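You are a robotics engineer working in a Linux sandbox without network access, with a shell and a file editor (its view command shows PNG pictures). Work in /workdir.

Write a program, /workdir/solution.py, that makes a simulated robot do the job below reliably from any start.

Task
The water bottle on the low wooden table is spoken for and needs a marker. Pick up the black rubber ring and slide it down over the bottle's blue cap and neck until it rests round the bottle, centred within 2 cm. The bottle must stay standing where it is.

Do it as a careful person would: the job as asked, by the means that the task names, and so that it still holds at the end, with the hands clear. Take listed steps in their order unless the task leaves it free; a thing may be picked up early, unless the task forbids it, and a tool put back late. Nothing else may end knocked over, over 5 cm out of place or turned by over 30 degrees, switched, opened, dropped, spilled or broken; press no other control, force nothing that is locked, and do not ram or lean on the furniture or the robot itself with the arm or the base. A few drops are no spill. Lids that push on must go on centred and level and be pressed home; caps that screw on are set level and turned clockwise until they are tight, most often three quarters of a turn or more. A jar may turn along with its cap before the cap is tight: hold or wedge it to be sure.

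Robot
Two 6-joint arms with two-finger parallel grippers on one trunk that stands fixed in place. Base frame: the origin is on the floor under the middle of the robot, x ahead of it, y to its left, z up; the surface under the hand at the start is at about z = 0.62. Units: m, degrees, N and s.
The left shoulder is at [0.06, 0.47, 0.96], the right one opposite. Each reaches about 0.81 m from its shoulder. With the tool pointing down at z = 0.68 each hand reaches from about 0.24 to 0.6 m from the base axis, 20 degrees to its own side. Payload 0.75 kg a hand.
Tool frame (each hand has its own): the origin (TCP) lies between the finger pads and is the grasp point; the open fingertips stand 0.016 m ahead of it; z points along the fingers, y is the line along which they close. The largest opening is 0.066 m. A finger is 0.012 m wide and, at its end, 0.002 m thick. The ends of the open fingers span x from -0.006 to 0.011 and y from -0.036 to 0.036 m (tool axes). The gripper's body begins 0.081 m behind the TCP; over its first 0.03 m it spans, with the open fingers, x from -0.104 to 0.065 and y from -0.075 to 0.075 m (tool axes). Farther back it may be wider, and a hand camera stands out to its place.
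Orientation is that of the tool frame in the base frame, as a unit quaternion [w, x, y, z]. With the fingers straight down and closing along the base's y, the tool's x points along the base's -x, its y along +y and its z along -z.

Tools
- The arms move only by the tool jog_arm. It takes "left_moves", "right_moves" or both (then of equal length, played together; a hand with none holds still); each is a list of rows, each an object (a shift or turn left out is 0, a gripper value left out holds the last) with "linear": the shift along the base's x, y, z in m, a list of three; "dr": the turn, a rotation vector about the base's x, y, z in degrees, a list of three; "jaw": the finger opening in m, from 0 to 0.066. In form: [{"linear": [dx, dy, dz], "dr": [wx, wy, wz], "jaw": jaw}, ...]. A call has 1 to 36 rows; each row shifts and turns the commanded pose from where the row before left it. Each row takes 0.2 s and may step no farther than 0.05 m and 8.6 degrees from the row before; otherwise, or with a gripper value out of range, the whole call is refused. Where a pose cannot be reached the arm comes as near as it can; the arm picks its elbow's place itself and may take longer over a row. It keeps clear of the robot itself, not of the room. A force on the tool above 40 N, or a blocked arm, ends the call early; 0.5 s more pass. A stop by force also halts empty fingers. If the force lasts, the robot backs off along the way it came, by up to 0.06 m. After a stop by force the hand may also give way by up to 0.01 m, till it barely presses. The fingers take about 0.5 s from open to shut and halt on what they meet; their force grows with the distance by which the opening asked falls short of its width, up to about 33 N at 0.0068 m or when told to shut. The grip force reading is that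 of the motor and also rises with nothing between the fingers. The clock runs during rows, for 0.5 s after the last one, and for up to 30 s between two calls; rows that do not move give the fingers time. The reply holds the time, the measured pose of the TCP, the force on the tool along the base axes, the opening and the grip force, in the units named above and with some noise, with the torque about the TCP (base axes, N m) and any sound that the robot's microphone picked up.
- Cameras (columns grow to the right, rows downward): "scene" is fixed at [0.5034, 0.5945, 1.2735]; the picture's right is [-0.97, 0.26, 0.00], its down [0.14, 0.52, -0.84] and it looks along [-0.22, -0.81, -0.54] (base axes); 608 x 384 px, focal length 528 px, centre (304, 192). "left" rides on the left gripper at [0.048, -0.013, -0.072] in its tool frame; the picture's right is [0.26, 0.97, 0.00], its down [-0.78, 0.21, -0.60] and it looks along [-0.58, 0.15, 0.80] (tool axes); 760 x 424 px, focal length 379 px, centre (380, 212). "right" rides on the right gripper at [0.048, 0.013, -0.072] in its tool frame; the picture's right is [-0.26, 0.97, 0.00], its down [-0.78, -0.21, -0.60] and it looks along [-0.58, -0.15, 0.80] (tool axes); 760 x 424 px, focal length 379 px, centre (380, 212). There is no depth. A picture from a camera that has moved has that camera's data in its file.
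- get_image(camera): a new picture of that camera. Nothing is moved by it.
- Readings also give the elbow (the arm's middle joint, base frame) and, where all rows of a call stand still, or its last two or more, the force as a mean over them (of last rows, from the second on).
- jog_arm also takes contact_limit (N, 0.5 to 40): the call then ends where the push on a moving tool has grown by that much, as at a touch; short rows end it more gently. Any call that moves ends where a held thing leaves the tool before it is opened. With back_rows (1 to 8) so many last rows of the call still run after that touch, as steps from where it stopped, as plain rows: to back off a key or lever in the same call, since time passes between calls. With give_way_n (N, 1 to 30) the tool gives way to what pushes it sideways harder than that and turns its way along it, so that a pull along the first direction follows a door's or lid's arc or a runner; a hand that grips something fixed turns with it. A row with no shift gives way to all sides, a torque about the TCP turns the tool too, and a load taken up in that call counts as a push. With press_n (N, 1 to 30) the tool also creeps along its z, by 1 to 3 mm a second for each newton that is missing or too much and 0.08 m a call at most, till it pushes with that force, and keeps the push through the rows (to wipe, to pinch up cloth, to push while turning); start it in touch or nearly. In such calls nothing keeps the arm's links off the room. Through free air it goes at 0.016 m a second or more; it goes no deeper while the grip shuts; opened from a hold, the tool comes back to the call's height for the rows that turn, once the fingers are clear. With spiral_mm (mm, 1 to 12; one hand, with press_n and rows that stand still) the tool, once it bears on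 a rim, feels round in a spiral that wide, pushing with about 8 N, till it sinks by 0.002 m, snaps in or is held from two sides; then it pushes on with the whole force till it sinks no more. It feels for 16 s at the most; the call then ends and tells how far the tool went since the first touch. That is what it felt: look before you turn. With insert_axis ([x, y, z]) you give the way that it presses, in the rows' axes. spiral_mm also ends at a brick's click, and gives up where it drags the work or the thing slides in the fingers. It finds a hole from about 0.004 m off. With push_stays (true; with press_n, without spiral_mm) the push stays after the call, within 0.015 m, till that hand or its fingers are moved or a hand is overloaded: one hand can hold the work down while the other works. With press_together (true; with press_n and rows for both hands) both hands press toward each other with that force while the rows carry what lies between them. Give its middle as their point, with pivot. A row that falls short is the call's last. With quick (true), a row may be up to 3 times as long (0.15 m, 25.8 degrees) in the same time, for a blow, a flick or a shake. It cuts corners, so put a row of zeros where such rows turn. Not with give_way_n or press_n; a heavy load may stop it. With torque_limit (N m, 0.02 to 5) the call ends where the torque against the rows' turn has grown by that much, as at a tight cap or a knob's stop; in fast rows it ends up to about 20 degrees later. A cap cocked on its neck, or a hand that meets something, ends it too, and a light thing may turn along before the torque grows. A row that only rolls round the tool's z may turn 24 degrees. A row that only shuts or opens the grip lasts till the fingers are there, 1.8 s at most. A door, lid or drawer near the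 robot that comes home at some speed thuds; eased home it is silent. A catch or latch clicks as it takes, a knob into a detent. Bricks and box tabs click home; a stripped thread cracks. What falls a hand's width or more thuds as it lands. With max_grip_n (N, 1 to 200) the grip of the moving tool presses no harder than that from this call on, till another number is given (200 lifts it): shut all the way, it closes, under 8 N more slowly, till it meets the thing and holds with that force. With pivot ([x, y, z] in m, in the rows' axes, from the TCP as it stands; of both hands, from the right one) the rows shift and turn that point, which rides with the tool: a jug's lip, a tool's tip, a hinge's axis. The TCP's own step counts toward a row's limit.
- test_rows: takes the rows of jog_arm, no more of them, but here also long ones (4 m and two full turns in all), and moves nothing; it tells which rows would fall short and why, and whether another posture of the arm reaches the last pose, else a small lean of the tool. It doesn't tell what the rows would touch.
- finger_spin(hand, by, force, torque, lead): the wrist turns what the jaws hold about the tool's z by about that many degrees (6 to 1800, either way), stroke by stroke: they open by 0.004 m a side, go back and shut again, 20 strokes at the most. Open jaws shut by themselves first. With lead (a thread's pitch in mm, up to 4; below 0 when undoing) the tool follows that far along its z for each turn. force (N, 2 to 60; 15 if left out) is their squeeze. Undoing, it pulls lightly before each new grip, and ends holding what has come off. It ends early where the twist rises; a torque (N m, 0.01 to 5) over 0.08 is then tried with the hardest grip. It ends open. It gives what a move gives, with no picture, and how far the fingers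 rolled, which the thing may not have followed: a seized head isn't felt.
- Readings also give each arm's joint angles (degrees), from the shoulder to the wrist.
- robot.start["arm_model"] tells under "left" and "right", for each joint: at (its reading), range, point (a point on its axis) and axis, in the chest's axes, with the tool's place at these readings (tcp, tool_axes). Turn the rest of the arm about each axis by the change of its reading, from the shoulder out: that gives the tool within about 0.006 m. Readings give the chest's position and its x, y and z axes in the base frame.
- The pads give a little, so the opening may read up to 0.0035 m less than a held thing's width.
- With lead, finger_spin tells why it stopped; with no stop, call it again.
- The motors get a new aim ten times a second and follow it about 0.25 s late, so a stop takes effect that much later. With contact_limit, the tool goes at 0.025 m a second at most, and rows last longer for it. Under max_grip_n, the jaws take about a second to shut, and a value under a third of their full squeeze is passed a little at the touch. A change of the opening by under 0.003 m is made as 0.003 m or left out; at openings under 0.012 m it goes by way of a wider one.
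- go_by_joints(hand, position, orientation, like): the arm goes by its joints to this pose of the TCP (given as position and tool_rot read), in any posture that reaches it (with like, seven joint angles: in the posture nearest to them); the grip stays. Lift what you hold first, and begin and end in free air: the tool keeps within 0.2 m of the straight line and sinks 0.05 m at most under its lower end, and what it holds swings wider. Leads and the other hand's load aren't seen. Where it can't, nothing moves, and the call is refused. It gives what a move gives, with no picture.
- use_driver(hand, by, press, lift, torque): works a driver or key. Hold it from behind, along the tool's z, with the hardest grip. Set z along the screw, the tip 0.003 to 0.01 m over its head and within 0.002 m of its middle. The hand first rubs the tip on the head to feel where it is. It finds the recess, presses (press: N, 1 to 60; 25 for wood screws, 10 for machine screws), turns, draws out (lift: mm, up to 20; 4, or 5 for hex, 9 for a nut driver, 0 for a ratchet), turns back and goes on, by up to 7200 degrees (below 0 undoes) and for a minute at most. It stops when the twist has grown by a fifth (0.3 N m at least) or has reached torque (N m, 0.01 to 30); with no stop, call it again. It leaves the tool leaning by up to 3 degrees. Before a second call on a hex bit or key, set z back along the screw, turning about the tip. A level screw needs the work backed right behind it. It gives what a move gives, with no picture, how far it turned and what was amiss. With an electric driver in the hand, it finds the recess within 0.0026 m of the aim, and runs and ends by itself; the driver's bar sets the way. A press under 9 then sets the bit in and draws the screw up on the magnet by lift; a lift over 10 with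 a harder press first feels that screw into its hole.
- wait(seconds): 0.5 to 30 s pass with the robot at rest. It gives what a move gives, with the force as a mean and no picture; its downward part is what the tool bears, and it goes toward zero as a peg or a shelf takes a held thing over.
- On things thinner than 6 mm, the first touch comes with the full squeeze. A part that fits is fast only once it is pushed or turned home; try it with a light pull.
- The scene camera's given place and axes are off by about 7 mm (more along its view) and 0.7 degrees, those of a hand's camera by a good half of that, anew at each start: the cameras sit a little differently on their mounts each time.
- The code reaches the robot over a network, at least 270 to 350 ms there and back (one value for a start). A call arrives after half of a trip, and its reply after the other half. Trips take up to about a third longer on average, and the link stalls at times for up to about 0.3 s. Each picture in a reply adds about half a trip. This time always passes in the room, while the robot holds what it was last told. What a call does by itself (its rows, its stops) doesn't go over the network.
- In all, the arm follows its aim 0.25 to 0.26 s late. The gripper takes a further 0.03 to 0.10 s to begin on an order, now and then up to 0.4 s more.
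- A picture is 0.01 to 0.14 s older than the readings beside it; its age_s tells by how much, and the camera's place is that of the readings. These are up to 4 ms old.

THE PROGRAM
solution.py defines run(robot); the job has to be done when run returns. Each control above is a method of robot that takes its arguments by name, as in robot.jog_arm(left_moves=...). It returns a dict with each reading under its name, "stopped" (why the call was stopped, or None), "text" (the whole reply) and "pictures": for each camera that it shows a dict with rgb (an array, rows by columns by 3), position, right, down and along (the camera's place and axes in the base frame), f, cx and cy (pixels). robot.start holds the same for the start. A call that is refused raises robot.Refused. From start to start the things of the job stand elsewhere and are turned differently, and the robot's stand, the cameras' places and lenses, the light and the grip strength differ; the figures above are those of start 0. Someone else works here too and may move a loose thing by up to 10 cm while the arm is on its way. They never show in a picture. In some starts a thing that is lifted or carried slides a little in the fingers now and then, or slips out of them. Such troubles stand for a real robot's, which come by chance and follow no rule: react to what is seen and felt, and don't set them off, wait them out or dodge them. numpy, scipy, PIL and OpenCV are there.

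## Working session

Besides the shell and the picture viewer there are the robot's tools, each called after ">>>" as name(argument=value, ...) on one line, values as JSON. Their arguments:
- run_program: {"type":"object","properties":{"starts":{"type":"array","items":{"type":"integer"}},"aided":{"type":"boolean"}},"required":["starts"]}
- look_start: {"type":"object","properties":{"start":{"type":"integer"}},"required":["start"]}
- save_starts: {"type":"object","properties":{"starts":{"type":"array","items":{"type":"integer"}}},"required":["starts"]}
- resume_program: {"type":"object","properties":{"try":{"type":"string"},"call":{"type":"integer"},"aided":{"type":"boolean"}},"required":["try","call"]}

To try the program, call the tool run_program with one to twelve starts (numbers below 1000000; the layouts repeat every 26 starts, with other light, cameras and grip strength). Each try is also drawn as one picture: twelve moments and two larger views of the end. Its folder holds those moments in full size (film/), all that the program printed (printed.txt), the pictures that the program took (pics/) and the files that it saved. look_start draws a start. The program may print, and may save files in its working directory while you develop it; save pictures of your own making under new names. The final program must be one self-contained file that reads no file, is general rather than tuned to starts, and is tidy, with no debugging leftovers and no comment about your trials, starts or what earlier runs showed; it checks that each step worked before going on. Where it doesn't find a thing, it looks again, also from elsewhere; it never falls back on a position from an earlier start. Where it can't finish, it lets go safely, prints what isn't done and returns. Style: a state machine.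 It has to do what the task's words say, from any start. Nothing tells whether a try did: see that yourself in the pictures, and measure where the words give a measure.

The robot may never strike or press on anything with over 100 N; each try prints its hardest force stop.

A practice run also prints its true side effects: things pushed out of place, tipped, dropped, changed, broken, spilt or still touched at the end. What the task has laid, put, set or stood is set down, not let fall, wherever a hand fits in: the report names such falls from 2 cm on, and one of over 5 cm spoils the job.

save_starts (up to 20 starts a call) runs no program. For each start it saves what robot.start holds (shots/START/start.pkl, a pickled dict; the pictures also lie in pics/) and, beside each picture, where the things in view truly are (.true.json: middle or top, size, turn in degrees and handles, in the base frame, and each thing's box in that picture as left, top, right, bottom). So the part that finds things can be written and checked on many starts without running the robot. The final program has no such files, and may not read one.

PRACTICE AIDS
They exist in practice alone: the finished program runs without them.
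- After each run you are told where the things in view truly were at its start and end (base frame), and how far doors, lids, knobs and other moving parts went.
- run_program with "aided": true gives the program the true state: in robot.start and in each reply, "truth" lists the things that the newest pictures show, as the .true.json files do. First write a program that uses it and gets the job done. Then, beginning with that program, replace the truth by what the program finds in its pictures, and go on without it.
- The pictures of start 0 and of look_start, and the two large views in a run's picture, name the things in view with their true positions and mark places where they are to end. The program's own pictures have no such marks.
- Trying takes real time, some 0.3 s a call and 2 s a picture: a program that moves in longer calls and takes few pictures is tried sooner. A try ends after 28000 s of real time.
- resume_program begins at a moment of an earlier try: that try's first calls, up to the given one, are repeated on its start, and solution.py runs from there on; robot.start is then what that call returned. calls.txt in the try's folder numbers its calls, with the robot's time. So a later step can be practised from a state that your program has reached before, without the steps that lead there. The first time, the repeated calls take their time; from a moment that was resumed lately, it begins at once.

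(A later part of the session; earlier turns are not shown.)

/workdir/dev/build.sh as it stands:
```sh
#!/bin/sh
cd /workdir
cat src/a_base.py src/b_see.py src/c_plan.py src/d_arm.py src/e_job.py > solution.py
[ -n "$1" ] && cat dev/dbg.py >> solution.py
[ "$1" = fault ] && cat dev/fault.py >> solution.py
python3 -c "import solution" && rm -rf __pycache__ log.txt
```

>>> run_program(starts=[2002,2003,2004,2006,2008,2009,2011,2013], aided=true)

```text
start 2002: the program ran to its end; ended at 164 s after 92 calls; force stops 0; side effects: none; picture: runs/057_start2002/film.png
truly, at the start (base frame, m): rubber sealing ring middle [0.362, 0.0, 0.623], turned 124.0 degrees; water bottle middle [0.513, 0.015, 0.733], turned -29.0 degrees; copper washer middle [0.4, -0.187, 0.622], turned 45.0 degrees
truly, at the end (base frame, m): rubber sealing ring middle [0.527, 0.006, 0.835], turned 62.0 degrees; water bottle middle [0.513, 0.015, 0.733], turned -29.0 degrees
   plan left c6.2 yaw -27 tilt 22.5 spot None
FAULT pop
mode 0
Setback: the ring has left the fingers.
   SEATED [ 14.84 -12.21 -14.39] in tool [-11.74   2.09  20.84] normal [-11.24  -1.91] q 0.48  ring[0.527, 0.006, 0.835] t80 bot[0.513, 0.015] t0
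Setback: the ring is not on the cap.
The ring is nowhere to be seen on the table.
Not done: the ring is not on the bottle.
end 92 163.4  ring[0.527, 0.006, 0.835] t80 bot[0.513, 0.015] t0

start 2003: the program ran to its end; ended at 125 s after 80 calls; force stops 0; side effects: none; picture: runs/057_start2003/film.png
truly, at the start (base frame, m): rubber sealing ring middle [0.355, -0.058, 0.623], turned 73.0 degrees; water bottle middle [0.524, 0.057, 0.733], turned 72.0 degrees; copper washer middle [0.446, -0.3, 0.622], turned 90.0 degrees
truly, at the end (base frame, m): rubber sealing ring middle [0.523, 0.056, 0.849], turned 93.0 degrees; water bottle middle [0.524, 0.057, 0.733], turned 72.0 degrees; napkin middle [0.549, 0.8, 0.622], its own corners [[0.679, 0.74, 0.621], [0.677, 0.746, 0.622], [0.671, 0.741, 0.623], [0.668, 0.737, 0.624]], 26% lying open
   plan left c7.1 yaw -60 tilt 25.0 spot None
FAULT pop
mode 2
Setback: the ring has left the fingers.
   SEATED [-1.02 -0.4  -0.76] in tool [ 0.79 -0.98  0.46] normal [ 0.96 -1.89] q 0.89  ring[0.523, 0.056, 0.849] t2 bot[0.524, 0.057] t0
The ring rests on the cap, 1 mm off the bottle's axis and 2 degrees off level. Its hole is narrower than the cap, so it has not gone down the neck.
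end 80 124.0  ring[0.523, 0.056, 0.849] t2 bot[0.524, 0.057] t0

start 2004: the program ran to its end; ended at 99 s after 61 calls; force stops 0; side effects: none; picture: runs/057_start2004/film.png
truly, at the start (base frame, m): rubber sealing ring middle [0.339, 0.007, 0.623], turned 46.0 degrees; water bottle middle [0.361, -0.1, 0.733], turned 115.0 degrees
truly, at the end (base frame, m): rubber sealing ring middle [0.359, -0.101, 0.848], turned 67.0 degrees; water bottle middle [0.361, -0.1, 0.733], turned 115.0 degrees
   plan left c3.8 yaw 61 tilt -30.0 spot None
FAULT pop
mode 1
Setback: the ring has left the fingers.
   SEATED [-1.63 -1.33 -1.25] in tool [0.59 1.58 1.78] normal [7.37 7.4 ] q 0.98  ring[0.359, -0.101, 0.848] t11 bot[0.361, -0.1] t0
The ring rests on the cap, 2 mm off the bottle's axis and 10 degrees off level. Its hole is narrower than the cap, so it has not gone down the neck.
end 61 98.2  ring[0.359, -0.101, 0.848] t11 bot[0.361, -0.1] t0

start 2006: the program ran to its end; ended at 97 s after 58 calls; force stops 0; side effects: none; picture: runs/057_start2006/film.png
truly, at the start (base frame, m): rubber sealing ring middle [0.312, 0.096, 0.623], turned -128.0 degrees; water bottle middle [0.281, 0.175, 0.733], turned 70.0 degrees; copper washer middle [0.41, -0.077, 0.622], turned 90.0 degrees
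truly, at the end (base frame, m): rubber sealing ring middle [0.282, 0.168, 0.845], turned -139.0 degrees; water bottle middle [0.281, 0.175, 0.733], turned 70.0 degrees
   plan left c0.0 yaw -41 tilt -17.5 spot None
FAULT pop
mode 1
Setback: the ring has left the fingers.
   SEATED [ 0.39 -6.56 -3.95] in tool [-6.45 -3.76  1.75] normal [-34.86 -17.51] q 0.74  ring[0.282, 0.168, 0.845] t43 bot[0.281, 0.175] t0
The ring rests on the cap, 7 mm off the bottle's axis and 43 degrees off level. Its hole is narrower than the cap, so it has not gone down the neck.
end 58 96.4  ring[0.282, 0.168, 0.845] t43 bot[0.281, 0.175] t0

start 2008: the program ran to its end; ended at 109 s after 65 calls; force stops 0; side effects: none; picture: runs/057_start2008/film.png
truly, at the start (base frame, m): rubber sealing ring middle [0.474, 0.153, 0.623], turned 143.0 degrees; water bottle middle [0.397, 0.176, 0.733], turned 6.0 degrees
truly, at the end (base frame, m): rubber sealing ring middle [0.399, 0.178, 0.849], turned 94.0 degrees; water bottle middle [0.397, 0.176, 0.733], turned 6.0 degrees; napkin middle [0.399, 0.85, 0.622], its own corners [[0.529, 0.79, 0.621], [0.527, 0.796, 0.622], [0.521, 0.791, 0.623], [0.518, 0.787, 0.624]], 26% lying open
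   plan left c0.0 yaw 7 tilt -2.5 spot None
FAULT pop
mode 2
Setback: the ring has left the fingers.
   SEATED [ 2.2   1.09 -1.53] in tool [-1.04  2.27  1.46] normal [ 1.12 10.65] q 0.74  ring[0.399, 0.178, 0.849] t11 bot[0.397, 0.176] t0
The ring rests on the cap, 2 mm off the bottle's axis and 11 degrees off level. Its hole is narrower than the cap, so it has not gone down the neck.
end 65 108.2  ring[0.399, 0.178, 0.849] t11 bot[0.397, 0.176] t0

start 2009: the program ran to its end; ended at 99 s after 60 calls; force stops 0; side effects: none; picture: runs/057_start2009/film.png
truly, at the start (base frame, m): rubber sealing ring middle [0.418, 0.02, 0.623], turned -10.0 degrees; water bottle middle [0.319, 0.191, 0.733], turned -60.0 degrees; copper washer middle [0.355, -0.2, 0.622], turned 90.0 degrees
truly, at the end (base frame, m): rubber sealing ring middle [0.318, 0.189, 0.848], turned -3.0 degrees; water bottle middle [0.319, 0.191, 0.733], turned -60.0 degrees
   plan left c1.7 yaw -51 tilt 15.0 spot None
FAULT pop
mode 0
Setback: the ring has left the fingers.
   SEATED [-0.54 -2.26 -2.47] in tool [-0.62 -1.94  2.71] normal [ -2.67 -15.41] q 0.74  ring[0.318, 0.189, 0.848] t16 bot[0.319, 0.191] t0
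The ring rests on the cap, 2 mm off the bottle's axis and 16 degrees off level. Its hole is narrower than the cap, so it has not gone down the neck.
end 60 98.5  ring[0.318, 0.189, 0.848] t16 bot[0.319, 0.191] t0

start 2011: the program ran to its end; ended at 90 s after 55 calls; force stops 0; side effects: none; picture: runs/057_start2011/film.png
truly, at the start (base frame, m): rubber sealing ring middle [0.35, 0.002, 0.623], turned 135.0 degrees; water bottle middle [0.4, 0.184, 0.733], turned -10.0 degrees; copper washer middle [0.332, -0.2, 0.622], turned 90.0 degrees
truly, at the end (base frame, m): rubber sealing ring middle [0.401, 0.181, 0.847], turned 158.0 degrees; water bottle middle [0.4, 0.184, 0.733], turned -10.0 degrees; napkin middle [0.349, 0.9, 0.622], its own corners [[0.479, 0.84, 0.621], [0.477, 0.846, 0.622], [0.471, 0.841, 0.623], [0.468, 0.837, 0.624]], 26% lying open
   plan left c0.4 yaw -59 tilt 7.5 spot None
FAULT pop
mode 1
Setback: the ring has left the fingers.
   SEATED [ 1.07 -3.25 -3.86] in tool [-2.34 -1.92  4.18] normal [-14.13 -13.2 ] q 0.73  ring[0.401, 0.181, 0.847] t21 bot[0.4, 0.184] t0
The ring rests on the cap, 3 mm off the bottle's axis and 20 degrees off level. Its hole is narrower than the cap, so it has not gone down the neck.
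end 55 89.7  ring[0.401, 0.181, 0.847] t21 bot[0.4, 0.184] t0

start 2013: the program ran to its end; ended at 99 s after 58 calls; force stops 0; side effects: none; picture: runs/057_start2013/film.png
truly, at the start (base frame, m): rubber sealing ring middle [0.346, 0.005, 0.623], turned 155.0 degrees; water bottle middle [0.42, 0.41, 0.733], turned 156.0 degrees; copper washer middle [0.46, -0.076, 0.622], turned 90.0 degrees
truly, at the end (base frame, m): rubber sealing ring middle [0.42, 0.408, 0.849], turned -156.0 degrees; water bottle middle [0.42, 0.41, 0.733], turned 156.0 degrees; napkin middle [0.399, 0.9, 0.622], its own corners [[0.529, 0.839, 0.621], [0.527, 0.845, 0.622], [0.521, 0.841, 0.623], [0.519, 0.837, 0.624]], 26% lying open
   plan left c0.5 yaw -60 tilt 7.5 spot None
FAULT pop
mode 1
Setback: the ring has left the fingers.
   SEATED [ 0.47 -2.23 -1.81] in tool [-0.61 -2.11  1.9 ] normal [ 2.24 -9.05] q 0.84  ring[0.42, 0.408, 0.849] t10 bot[0.42, 0.41] t0
The ring rests on the cap, 2 mm off the bottle's axis and 9 degrees off level. Its hole is narrower than the cap, so it has not gone down the neck.
end 58 98.6  ring[0.42, 0.408, 0.849] t10 bot[0.42, 0.41] t0
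```

```bash
cd /workdir && sh dev/build.sh dev
```

```text
(no output)
```

>>> run_program(starts=[2014,2015,2016,2017,2018,2019,2020,2021,2022,2023,2026,2027], aided=true)

```text
start 2014: the program ran to its end; ended at 138 s after 92 calls; force stops 0; side effects: none; picture: runs/058_start2014/film.png
truly, at the start (base frame, m): rubber sealing ring middle [0.4, 0.089, 0.623], turned 18.0 degrees; water bottle middle [0.324, 0.18, 0.733], turned 28.0 degrees; copper washer middle [0.462, -0.2, 0.622], turned 90.0 degrees
truly, at the end (base frame, m): rubber sealing ring middle [0.326, 0.182, 0.848], turned -4.0 degrees; water bottle middle [0.324, 0.18, 0.733], turned 28.0 degrees; napkin middle [0.349, 0.9, 0.622], its own corners [[0.479, 0.839, 0.621], [0.477, 0.845, 0.622], [0.471, 0.841, 0.623], [0.469, 0.837, 0.624]], 26% lying open
   plan left c0.0 yaw -34 tilt 0.0 spot None
   RELEASE miss [0.45 0.07 0.38] lift_offs 4 q [-49.21  29.99  93.11   3.6   58.69  -5.5 ]
   SEATED [ 2.31  1.43 -2.04] in tool [-0.71  2.6   2.07] normal [ 0.79 12.12] q 0.81  ring[0.326, 0.182, 0.848] t14 bot[0.324, 0.18] t0
The ring rests on the cap, 3 mm off the bottle's axis and 12 degrees off level. Its hole is narrower than the cap, so it has not gone down the neck.
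end 92 137.3  ring[0.326, 0.182, 0.848] t14 bot[0.324, 0.18] t0

start 2015: the program ran to its end; ended at 121 s after 75 calls; force stops 0; side effects: none; picture: runs/058_start2015/film.png
truly, at the start (base frame, m): rubber sealing ring middle [0.466, -0.159, 0.623], turned 102.0 degrees; water bottle middle [0.332, -0.001, 0.733], turned 84.0 degrees; copper washer middle [0.235, -0.236, 0.622], turned 45.0 degrees
truly, at the end (base frame, m): rubber sealing ring middle [0.333, -0.001, 0.849], turned 109.0 degrees; water bottle middle [0.332, -0.001, 0.733], turned 84.0 degrees
   plan right c0.0 yaw 39 tilt 0.0 spot None
   RELEASE miss [ 0.02 -0.03 -0.47] lift_offs 1 q [60.64 56.58 45.8  -0.09 76.93 15.2 ]
   SEATED [ 0.61 -0.1  -0.83] in tool [-0.39 -0.49  0.82] normal [-1.03 -0.62] q 0.59  ring[0.333, -0.001, 0.849] t1 bot[0.332, -0.001] t0
The ring rests on the cap, 1 mm off the bottle's axis and 1 degrees off level. Its hole is narrower than the cap, so it has not gone down the neck.
end 75 120.4  ring[0.333, -0.001, 0.849] t1 bot[0.332, -0.001] t0

start 2016: the program ran to its end; ended at 121 s after 75 calls; force stops 0; side effects: none; picture: runs/058_start2016/film.png
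truly, at the start (base frame, m): rubber sealing ring middle [0.307, -0.035, 0.623], turned -121.0 degrees; water bottle middle [0.496, 0.101, 0.733], turned 123.0 degrees
truly, at the end (base frame, m): rubber sealing ring middle [0.498, 0.1, 0.849], turned -77.0 degrees; water bottle middle [0.496, 0.101, 0.733], turned 124.0 degrees
   plan left c3.0 yaw -79 tilt 15.0 spot None
   RELEASE miss [ 0.22 -0.17 -0.45] lift_offs 2 q [-39.58  52.39  54.65  -0.19  61.31  -1.2 ]
   SEATED [ 1.99 -1.52 -1.47] in tool [-2.09  0.03  2.02] normal [-8.41  3.96] q 0.93  ring[0.498, 0.1, 0.849] t10 bot[0.496, 0.101] t0
The ring rests on the cap, 3 mm off the bottle's axis and 9 degrees off level. Its hole is narrower than the cap, so it has not gone down the neck.
end 75 120.4  ring[0.498, 0.1, 0.849] t10 bot[0.496, 0.101] t0

start 2017: the program ran to its end; ended at 212 s after 118 calls; force stops 0; side effects: none; picture: runs/058_start2017/film.png
truly, at the start (base frame, m): rubber sealing ring middle [0.495, -0.051, 0.623], turned 39.0 degrees; water bottle middle [0.393, 0.293, 0.733], turned -33.0 degrees
truly, at the end (base frame, m): rubber sealing ring middle [0.39, 0.293, 0.847], turned 45.0 degrees; water bottle middle [0.393, 0.293, 0.733], turned -33.0 degrees
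   plan right c14.5 yaw 43 tilt 22.5 spot [ 0.44 -0.01  0.62]
   plan right c10.8 yaw 43 tilt 25.0 spot [ 0.41 -0.01  0.62]
   plan left c2.3 yaw -53 tilt 17.5 spot None
   RELEASE miss [0.33 0.09 1.19] lift_offs 1 q [-29.22  17.07 112.86   3.49  33.1   -3.1 ]
   SEATED [-1.97  0.28 -1.91] in tool [ 2.35 -0.7   1.25] normal [ 9.65 -2.9 ] q 0.62  ring[0.39, 0.293, 0.847] t21 bot[0.393, 0.293] t0
The ring rests on the cap, 2 mm off the bottle's axis and 10 degrees off level. Its hole is narrower than the cap, so it has not gone down the neck.
end 118 210.9  ring[0.39, 0.293, 0.847] t21 bot[0.393, 0.293] t0

start 2018: the program ran to its end; ended at 785 s after 322 calls; force stops 0; side effects: none; picture: runs/058_start2018/film.png
truly, at the start (base frame, m): rubber sealing ring middle [0.408, -0.172, 0.623], turned 77.0 degrees; water bottle middle [0.457, 0.088, 0.733], turned -121.0 degrees
truly, at the end (base frame, m): rubber sealing ring middle [0.457, 0.088, 0.849], turned 161.0 degrees; water bottle middle [0.457, 0.088, 0.733], turned -121.0 degrees; napkin middle [0.399, 0.95, 0.622], its own corners [[0.529, 0.889, 0.621], [0.527, 0.895, 0.622], [0.521, 0.891, 0.623], [0.519, 0.887, 0.624]], 26% lying open
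   plan right c7.8 yaw 41 tilt -7.5 spot [ 0.29 -0.03  0.62]
Setback: the ring or the bottle has moved.
   plan right c5.9 yaw -4 tilt 15.0 spot [0.31 0.03 0.62]
   plan left c0.1 yaw -30 tilt 2.5 spot None
   RELEASE miss [-0.31 -0.32  0.8 ] lift_offs 1 q [-42.97  59.6   39.85  -0.69  82.94  -0.1 ]
   SEATED [ 0.62 -0.18 -0.33] in tool [-0.58  0.29  0.33] normal [-0.34 -0.17] q 0.98  ring[0.457, 0.088, 0.849] t1 bot[0.457, 0.088] t0
The ring rests on the cap, 1 mm off the bottle's axis and 0 degrees off level. Its hole is narrower than the cap, so it has not gone down the neck.
Setback: the ring lies on the table again.
   plan right c6.2 yaw 0 tilt 12.5 spot [0.34 0.01 0.62]
Setback: the ring is not where it was.
   plan right c6.0 yaw 30 tilt 5.0 spot [ 0.31 -0.01  0.62]
Setback: the ring is not where it was.
   plan right c6.0 yaw 30 tilt 5.0 spot [ 0.31 -0.01  0.62]
Setback: the ring is not where it was.
   plan right c6.2 yaw 0 tilt 12.5 spot [0.34 0.01 0.62]
Setback: the ring is not where it was.
   plan right c7.4 yaw 30 tilt 0.0 spot [ 0.29 -0.01  0.62]
Setback: the ring is not where it was.
   plan right c6.0 yaw 30 tilt 5.0 spot [ 0.31 -0.01  0.62]
Setback: the ring is not where it was.
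   plan right c6.0 yaw 30 tilt 5.0 spot [ 0.31 -0.01  0.62]
Setback: the ring is not where it was.
   plan right c6.0 yaw 30 tilt 5.0 spot [ 0.31 -0.01  0.62]
Setback: the ring is not where it was.
   plan right c14.0 yaw -15 tilt 27.5 spot [0.38 0.03 0.62]
   plan right c7.0 yaw -15 tilt 20.0 spot [0.35 0.03 0.62]
Setback: the ring is not where it was.
   plan right c7.2 yaw -15 tilt 17.5 spot [0.36 0.01 0.62]
Setback: the ring is not where it was.
   plan right c14.0 yaw -15 tilt 27.5 spot [0.38 0.03 0.62]
   plan right c8.0 yaw 30 tilt 10.0 spot [ 0.36 -0.01  0.62]
Setback: the ring is not where it was.
Not done: the ring is not on the bottle.
end 322 784.0  ring[0.457, 0.088, 0.849] t1 bot[0.457, 0.088] t0

start 2019: the program ran to its end; ended at 266 s after 163 calls; force stops 0; side effects: none; picture: runs/058_start2019/film.png
truly, at the start (base frame, m): rubber sealing ring middle [0.402, -0.145, 0.623], turned 146.0 degrees; water bottle middle [0.505, 0.045, 0.733], turned 62.0 degrees; copper washer middle [0.504, -0.25, 0.622], turned 90.0 degrees
truly, at the end (base frame, m): rubber sealing ring middle [0.503, 0.048, 0.847], turned -142.0 degrees; water bottle middle [0.505, 0.045, 0.733], turned 62.0 degrees; napkin middle [0.399, 0.85, 0.622], its own corners [[0.529, 0.79, 0.621], [0.527, 0.796, 0.622], [0.521, 0.791, 0.623], [0.518, 0.787, 0.624]], 26% lying open
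   plan right c7.7 yaw 45 tilt -2.5 spot [ 0.31 -0.03  0.62]
   plan left c3.7 yaw -94 tilt 20.0 spot None
Setback: the ring did not get over the middle of the cap.
   RELEASE miss [-0.15  0.3   0.34] lift_offs 3 q [-40.26  56.43  47.07  -9.79  57.58   4.7 ]
   SEATED [-3.51  2.17 -4.39] in tool [ 5.22 -0.79  2.91] normal [ 38.51 -16.59] q 0.72  ring[0.503, 0.048, 0.847] t27 bot[0.505, 0.045] t0
The ring rests on the cap, 4 mm off the bottle's axis and 47 degrees off level. Its hole is narrower than the cap, so it has not gone down the neck.
end 163 265.4  ring[0.503, 0.048, 0.847] t27 bot[0.505, 0.045] t0

start 2020: the program ran to its end; ended at 120 s after 78 calls; force stops 0; side effects: none; picture: runs/058_start2020/film.png
truly, at the start (base frame, m): rubber sealing ring middle [0.384, 0.006, 0.623], turned -58.0 degrees; water bottle middle [0.557, 0.182, 0.733], turned 25.0 degrees; copper washer middle [0.46, -0.211, 0.622], turned 90.0 degrees
truly, at the end (base frame, m): rubber sealing ring middle [0.557, 0.183, 0.848], turned -38.0 degrees; water bottle middle [0.557, 0.182, 0.733], turned 25.0 degrees
   plan left c1.9 yaw -54 tilt 15.0 spot None
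   RELEASE miss [-0.02  0.13  0.47] lift_offs 2 q [-30.82  52.74  54.07   2.59  59.96  -2.1 ]
   SEATED [-0.01  1.2  -1.62] in tool [0.96 1.05 1.42] normal [0.43 7.25] q 0.87  ring[0.557, 0.183, 0.848] t7 bot[0.557, 0.182] t0
The ring rests on the cap, 1 mm off the bottle's axis and 7 degrees off level. Its hole is narrower than the cap, so it has not gone down the neck.
end 78 119.2  ring[0.557, 0.183, 0.848] t7 bot[0.557, 0.182] t0

start 2021: the program ran to its end; ended at 148 s after 90 calls; force stops 0; side effects: none; picture: runs/058_start2021/film.png
truly, at the start (base frame, m): rubber sealing ring middle [0.439, -0.006, 0.623], turned 52.0 degrees; water bottle middle [0.343, 0.124, 0.733], turned -100.0 degrees
truly, at the end (base frame, m): rubber sealing ring middle [0.344, 0.123, 0.849], turned 85.0 degrees; water bottle middle [0.343, 0.124, 0.733], turned -100.0 degrees
   plan right c6.1 yaw 36 tilt 22.5 spot None
Setback: the plan does not suit the place where the ring truly lies.
   plan right c6.8 yaw 36 tilt 25.0 spot None
   RELEASE miss [ 0.14  0.25 -0.87] lift_offs 2 q [64.21 63.75 35.5   1.9  54.81  0.  ]
   SEATED [ 0.45 -0.72 -0.55] in tool [ 0.63 -0.72  0.32] normal [ 1.3  -2.27] q 0.70  ring[0.344, 0.123, 0.849] t3 bot[0.343, 0.124] t0
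The ring rests on the cap, 1 mm off the bottle's axis and 3 degrees off level. Its hole is narrower than the cap, so it has not gone down the neck.
end 90 147.1  ring[0.344, 0.123, 0.849] t3 bot[0.343, 0.124] t0

start 2022: the program ran to its end; ended at 278 s after 171 calls; force stops 0; side effects: none; picture: runs/058_start2022/film.png
truly, at the start (base frame, m): rubber sealing ring middle [0.288, 0.015, 0.623], turned -98.0 degrees; water bottle middle [0.499, 0.095, 0.733], turned 108.0 degrees; copper washer middle [0.374, -0.25, 0.622], turned 90.0 degrees
truly, at the end (base frame, m): rubber sealing ring middle [0.502, 0.095, 0.847], turned -91.0 degrees; water bottle middle [0.499, 0.095, 0.733], turned 108.0 degrees
   plan left c1.0 yaw -123 tilt 10.0 spot None
   RELEASE miss [0.16 0.21 0.61] lift_offs 1 q [-39.82  55.96  46.89  -3.11  67.08   1.9 ]
   SEATED [  7.54  -3.75 -22.64] in tool [-4.87  1.91 23.59] normal [16.37  3.01] q 0.23  ring[0.54, 0.228, 0.623] t180 bot[0.499, 0.095] t0
Setback: the ring is not on the cap.
   plan left c1.2 yaw -58 tilt 10.0 spot None
   RELEASE miss [ 0.05 -0.05 -0.25] lift_offs 4 q [-39.79  56.32  46.32  -3.3   67.62   1.  ]
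   SEATED [ 2.35 -0.48 -2.26] in tool [-1.79  1.14  2.52] normal [-13.44  10.91] q 0.72  ring[0.502, 0.095, 0.847] t162 bot[0.499, 0.095] t0
The ring rests on the cap, 2 mm off the bottle's axis and 18 degrees off level. Its hole is narrower than the cap, so it has not gone down the neck.
end 171 277.4  ring[0.502, 0.095, 0.847] t162 bot[0.499, 0.095] t0

start 2023: the program ran to its end; ended at 108 s after 55 calls; force stops 0; side effects: none; picture: runs/058_start2023/film.png
truly, at the start (base frame, m): rubber sealing ring middle [0.388, -0.031, 0.623], turned -102.0 degrees; water bottle middle [0.448, -0.099, 0.733], turned -148.0 degrees
truly, at the end (base frame, m): rubber sealing ring middle [0.45, -0.1, 0.849], turned 25.0 degrees; water bottle middle [0.448, -0.099, 0.733], turned -148.0 degrees
   plan right c1.1 yaw 172 tilt -25.0 spot None
   RELEASE miss [0.39 0.01 0.99] lift_offs 0 q [33.15 52.88 56.45 28.39 72.19 86.4 ]
   SEATED [ 1.26 -1.32 -0.79] in tool [-1.92  0.51 -0.04] normal [-8.62  2.31] q 0.86  ring[0.45, -0.1, 0.849] t10 bot[0.448, -0.099] t0
The ring rests on the cap, 2 mm off the bottle's axis and 9 degrees off level. Its hole is narrower than the cap, so it has not gone down the neck.
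end 55 107.8  ring[0.45, -0.1, 0.849] t10 bot[0.448, -0.099] t0

start 2026: the program ran to its end; ended at 176 s after 100 calls; force stops 0; side effects: none; picture: runs/058_start2026/film.png
truly, at the start (base frame, m): rubber sealing ring middle [0.36, -0.075, 0.623], turned -37.0 degrees; water bottle middle [0.411, 0.364, 0.733], turned -16.0 degrees; copper washer middle [0.46, -0.104, 0.622], turned 90.0 degrees
truly, at the end (base frame, m): rubber sealing ring middle [0.413, 0.364, 0.849], turned 63.0 degrees; water bottle middle [0.411, 0.364, 0.733], turned -16.0 degrees
   plan right c5.3 yaw 38 tilt 12.5 spot [0.31 0.03 0.62]
   plan left c0.0 yaw -60 tilt 0.0 spot None
   RELEASE miss [-0.17 -0.02  0.2 ] lift_offs 0 q [-16.98  25.94  98.87   0.61  57.69  -1.1 ]
   SEATED [ 0.92 -0.37 -0.83] in tool [-1.02 -0.1   0.79] normal [-7.73  0.86] q 0.86  ring[0.413, 0.364, 0.849] t8 bot[0.411, 0.364] t0
The ring rests on the cap, 1 mm off the bottle's axis and 8 degrees off level. Its hole is narrower than the cap, so it has not gone down the neck.
end 100 175.2  ring[0.413, 0.364, 0.849] t8 bot[0.411, 0.364] t0

start 2027: the program ran to its end; ended at 348 s after 211 calls; force stops 0; side effects: none; picture: runs/058_start2027/film.png
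truly, at the start (base frame, m): rubber sealing ring middle [0.569, -0.138, 0.623], turned 132.0 degrees; water bottle middle [0.301, 0.151, 0.733], turned 45.0 degrees; copper washer middle [0.46, -0.242, 0.622], turned 90.0 degrees
truly, at the end (base frame, m): rubber sealing ring middle [0.3, 0.153, 0.848], turned 92.0 degrees; water bottle middle [0.301, 0.151, 0.733], turned 45.0 degrees
   plan right c6.5 yaw 17 tilt 25.0 spot None
Setback: the plan does not suit the place where the ring truly lies.
   plan right c5.4 yaw 35 tilt 25.0 spot None
   plan right c6.6 yaw 3 tilt 25.0 spot None
Setback: the plan does not suit the place where the ring truly lies.
   plan right c6.6 yaw 6 tilt 25.0 spot None
   plan right c6.6 yaw 32 tilt 7.5 spot [ 0.32 -0.01  0.62]
   plan left c0.0 yaw -46 tilt -2.5 spot None
   RELEASE miss [ 0.03  0.28 -0.08] lift_offs 0 q [-52.14  32.55  88.75  -0.87  63.97  -0.3 ]
   SEATED [-0.66  1.21 -3.75] in tool [1.04 0.19 3.85] normal [ 6.73 -4.92] q 0.70  ring[0.3, 0.153, 0.848] t14 bot[0.301, 0.151] t0
The ring rests on the cap, 1 mm off the bottle's axis and 8 degrees off level. Its hole is narrower than the cap, so it has not gone down the neck.
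end 211 347.5  ring[0.3, 0.153, 0.848] t14 bot[0.301, 0.151] t0
```

```bash
cd /workdir; grep -v "^   mv\|^      sag\|^   step" runs/058_start2018/log.txt | sed -e 's/\[ */[/g; s/  */ /g' | cut -c1-170 | grep -n "plan\|Setback\|== " | sed -n 1,75p
```

```text
3:== get_ready #0 t=0.0 ring[0.408, -0.172, 0.623] t0 bot[0.457, 0.088] t0
4:== survey #0 t=0.0 ring[0.408, -0.172, 0.623] t0 bot[0.457, 0.088] t0
5:== choose #4 t=14.0 ring[0.408, -0.172, 0.623] t0 bot[0.457, 0.088] t0
6:== search #4 t=14.0 ring[0.408, -0.172, 0.623] t0 bot[0.457, 0.088] t0
8:== choose #7 t=24.0 ring[0.408, -0.172, 0.623] t0 bot[0.457, 0.088] t0
9: plan [409.5 -169.5 622.5] [455.37 98.7 845. ] Plan(cost=np.float64(7.782927764780352), side='right', pick=Approach(cost=np.float64(0.0900091052165807), yaw=np.float64(40
10:== approach #7 t=24.0 ring[0.408, -0.172, 0.623] t0 bot[0.457, 0.088] t0
12:Setback: the ring or the bottle has moved.
13:== recover #15 t=48.5 ring[0.408, -0.172, 0.623] t0 bot[0.457, 0.088] t0
14:== survey #17 t=53.1 ring[0.408, -0.172, 0.623] t0 bot[0.457, 0.088] t0
15:== choose #20 t=60.2 ring[0.408, -0.172, 0.623] t0 bot[0.457, 0.088] t0
16:== search #20 t=60.2 ring[0.408, -0.172, 0.623] t0 bot[0.457, 0.088] t0
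18:== choose #23 t=70.1 ring[0.408, -0.172, 0.623] t0 bot[0.457, 0.088] t0
19: plan [409.5 -169.5 622.5] [455.2 98.49 845. ] Plan(cost=np.float64(5.855676514971994), side='right', pick=Approach(cost=np.float64(0.5649614326967145), yaw=np.float64(-4
20:== approach #23 t=70.1 ring[0.408, -0.172, 0.623] t0 bot[0.457, 0.088] t0
24:== close_in #32 t=95.0 ring[0.408, -0.172, 0.623] t0 bot[0.457, 0.088] t0
29:== grip #40 t=104.3 ring[0.408, -0.172, 0.623] t0 bot[0.457, 0.088] t0
32:== lift #42 t=107.0 ring[0.408, -0.173, 0.623] t0 bot[0.457, 0.088] t0
34:== set_down #46 t=114.6 ring[0.377, -0.166, 0.903] t1 bot[0.457, 0.088] t0
36:== survey #59 t=142.3 ring[0.31, 0.028, 0.623] t0 bot[0.457, 0.088] t0
37:== choose #63 t=152.1 ring[0.31, 0.028, 0.623] t0 bot[0.457, 0.088] t0
38:== search #63 t=152.1 ring[0.31, 0.028, 0.623] t0 bot[0.457, 0.088] t0
40:== choose #66 t=162.2 ring[0.31, 0.028, 0.623] t0 bot[0.457, 0.088] t0
41: plan [315.03 28.1 620.81] [455.08 98.48 845. ] Plan(cost=np.float64(0.06508590290203597), side='left', pick=Approach(cost=np.float64(0.11025702979156056), yaw=np.float64
42:== approach #66 t=162.2 ring[0.31, 0.028, 0.623] t0 bot[0.457, 0.088] t0
46:== close_in #74 t=174.6 ring[0.31, 0.028, 0.623] t0 bot[0.457, 0.088] t0
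51:== grip #82 t=184.0 ring[0.31, 0.028, 0.623] t0 bot[0.457, 0.088] t0
54:== lift #84 t=186.8 ring[0.311, 0.028, 0.623] t1 bot[0.457, 0.088] t0
56:== carry #88 t=194.5 ring[0.299, 0.035, 0.902] t1 bot[0.457, 0.088] t0
59:== lower #91 t=198.5 ring[0.444, 0.105, 0.894] t0 bot[0.457, 0.088] t0
64:== sight #95 t=204.0 ring[0.469, 0.073, 0.871] t1 bot[0.457, 0.088] t0
70:== centre #99 t=210.4 ring[0.461, 0.081, 0.863] t1 bot[0.457, 0.088] t0
71:== seat_ring #102 t=215.8 ring[0.458, 0.088, 0.856] t2 bot[0.457, 0.088] t0
73:== lift_off #105 t=218.3 ring[0.457, 0.089, 0.85] t0 bot[0.457, 0.088] t0
75:== centre #108 t=222.3 ring[0.459, 0.088, 0.863] t1 bot[0.457, 0.088] t0
76:== seat_ring #113 t=230.5 ring[0.457, 0.088, 0.855] t1 bot[0.457, 0.088] t0
80:== release #116 t=233.2 ring[0.457, 0.088, 0.851] t0 bot[0.457, 0.088] t0
86:== verify #121 t=245.1 ring[0.457, 0.088, 0.849] t1 bot[0.457, 0.088] t0
90:== withdraw #124 t=249.6 ring[0.457, 0.088, 0.849] t1 bot[0.457, 0.088] t0
91:Setback: the ring lies on the table again.
92:== recover #127 t=260.7 ring[0.457, 0.088, 0.849] t1 bot[0.457, 0.088] t0
93:== survey #127 t=260.7 ring[0.457, 0.088, 0.849] t1 bot[0.457, 0.088] t0
94:== choose #129 t=260.7 ring[0.457, 0.088, 0.849] t1 bot[0.457, 0.088] t0
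95:== search #129 t=260.7 ring[0.457, 0.088, 0.849] t1 bot[0.457, 0.088] t0
97:== choose #132 t=272.9 ring[0.457, 0.088, 0.849] t1 bot[0.457, 0.088] t0
98: plan [467.19 -232.98 621.89] [474.25 90.01 845. ] Plan(cost=np.float64(6.2013490159296385), side='right', pick=Approach(cost=np.float64(0.3405421010862427), yaw=np.float
99:== approach #132 t=272.9 ring[0.457, 0.088, 0.849] t1 bot[0.457, 0.088] t0
102:Setback: the ring is not where it was.
103:== recover #141 t=297.5 ring[0.457, 0.088, 0.849] t1 bot[0.457, 0.088] t0
104:== survey #143 t=302.9 ring[0.457, 0.088, 0.849] t1 bot[0.457, 0.088] t0
105:== choose #146 t=309.6 ring[0.457, 0.088, 0.849] t1 bot[0.457, 0.088] t0
106:== search #146 t=309.6 ring[0.457, 0.088, 0.849] t1 bot[0.457, 0.088] t0
108:== choose #149 t=319.5 ring[0.457, 0.088, 0.849] t1 bot[0.457, 0.088] t0
109: plan [467.19 -232.98 621.89] [474.6 90.09 845. ] Plan(cost=np.float64(5.996861265760101), side='right', pick=Approach(cost=np.float64(0.04000035527136789), yaw=np.float6
110:== approach #149 t=319.5 ring[0.457, 0.088, 0.849] t1 bot[0.457, 0.088] t0
113:Setback: the ring is not where it was.
114:== recover #158 t=343.6 ring[0.457, 0.088, 0.849] t1 bot[0.457, 0.088] t0
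115:== survey #160 t=349.0 ring[0.457, 0.088, 0.849] t1 bot[0.457, 0.088] t0
116:== choose #163 t=355.4 ring[0.457, 0.088, 0.849] t1 bot[0.457, 0.088] t0
117:== search #163 t=355.4 ring[0.457, 0.088, 0.849] t1 bot[0.457, 0.088] t0
119:== choose #166 t=365.4 ring[0.457, 0.088, 0.849] t1 bot[0.457, 0.088] t0
120: plan [467.19 -232.98 621.89] [474.44 89.79 845. ] Plan(cost=np.float64(5.997879967380499), side='right', pick=Approach(cost=np.float64(0.04000035527136789), yaw=np.float
121:== approach #166 t=365.4 ring[0.457, 0.088, 0.849] t1 bot[0.457, 0.088] t0
124:Setback: the ring is not where it was.
125:== recover #175 t=389.6 ring[0.457, 0.088, 0.849] t1 bot[0.457, 0.088] t0
126:== survey #177 t=395.1 ring[0.457, 0.088, 0.849] t1 bot[0.457, 0.088] t0
127:== choose #180 t=401.5 ring[0.457, 0.088, 0.849] t1 bot[0.457, 0.088] t0
128:== search #180 t=401.5 ring[0.457, 0.088, 0.849] t1 bot[0.457, 0.088] t0
130:== choose #183 t=411.5 ring[0.457, 0.088, 0.849] t1 bot[0.457, 0.088] t0
131: plan [467.19 -232.98 621.89] [474.15 90.02 845. ] Plan(cost=np.float64(6.200484985341085), side='right', pick=Approach(cost=np.float64(0.3405421010862427), yaw=np.float6
132:== approach #183 t=411.5 ring[0.457, 0.088, 0.849] t1 bot[0.457, 0.088] t0
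135:Setback: the ring is not where it was.
136:== recover #192 t=436.0 ring[0.457, 0.088, 0.849] t1 bot[0.457, 0.088] t0
137:== survey #194 t=441.4 ring[0.457, 0.088, 0.849] t1 bot[0.457, 0.088] t0
138:== choose #197 t=448.1 ring[0.457, 0.088, 0.849] t1 bot[0.457, 0.088] t0
```

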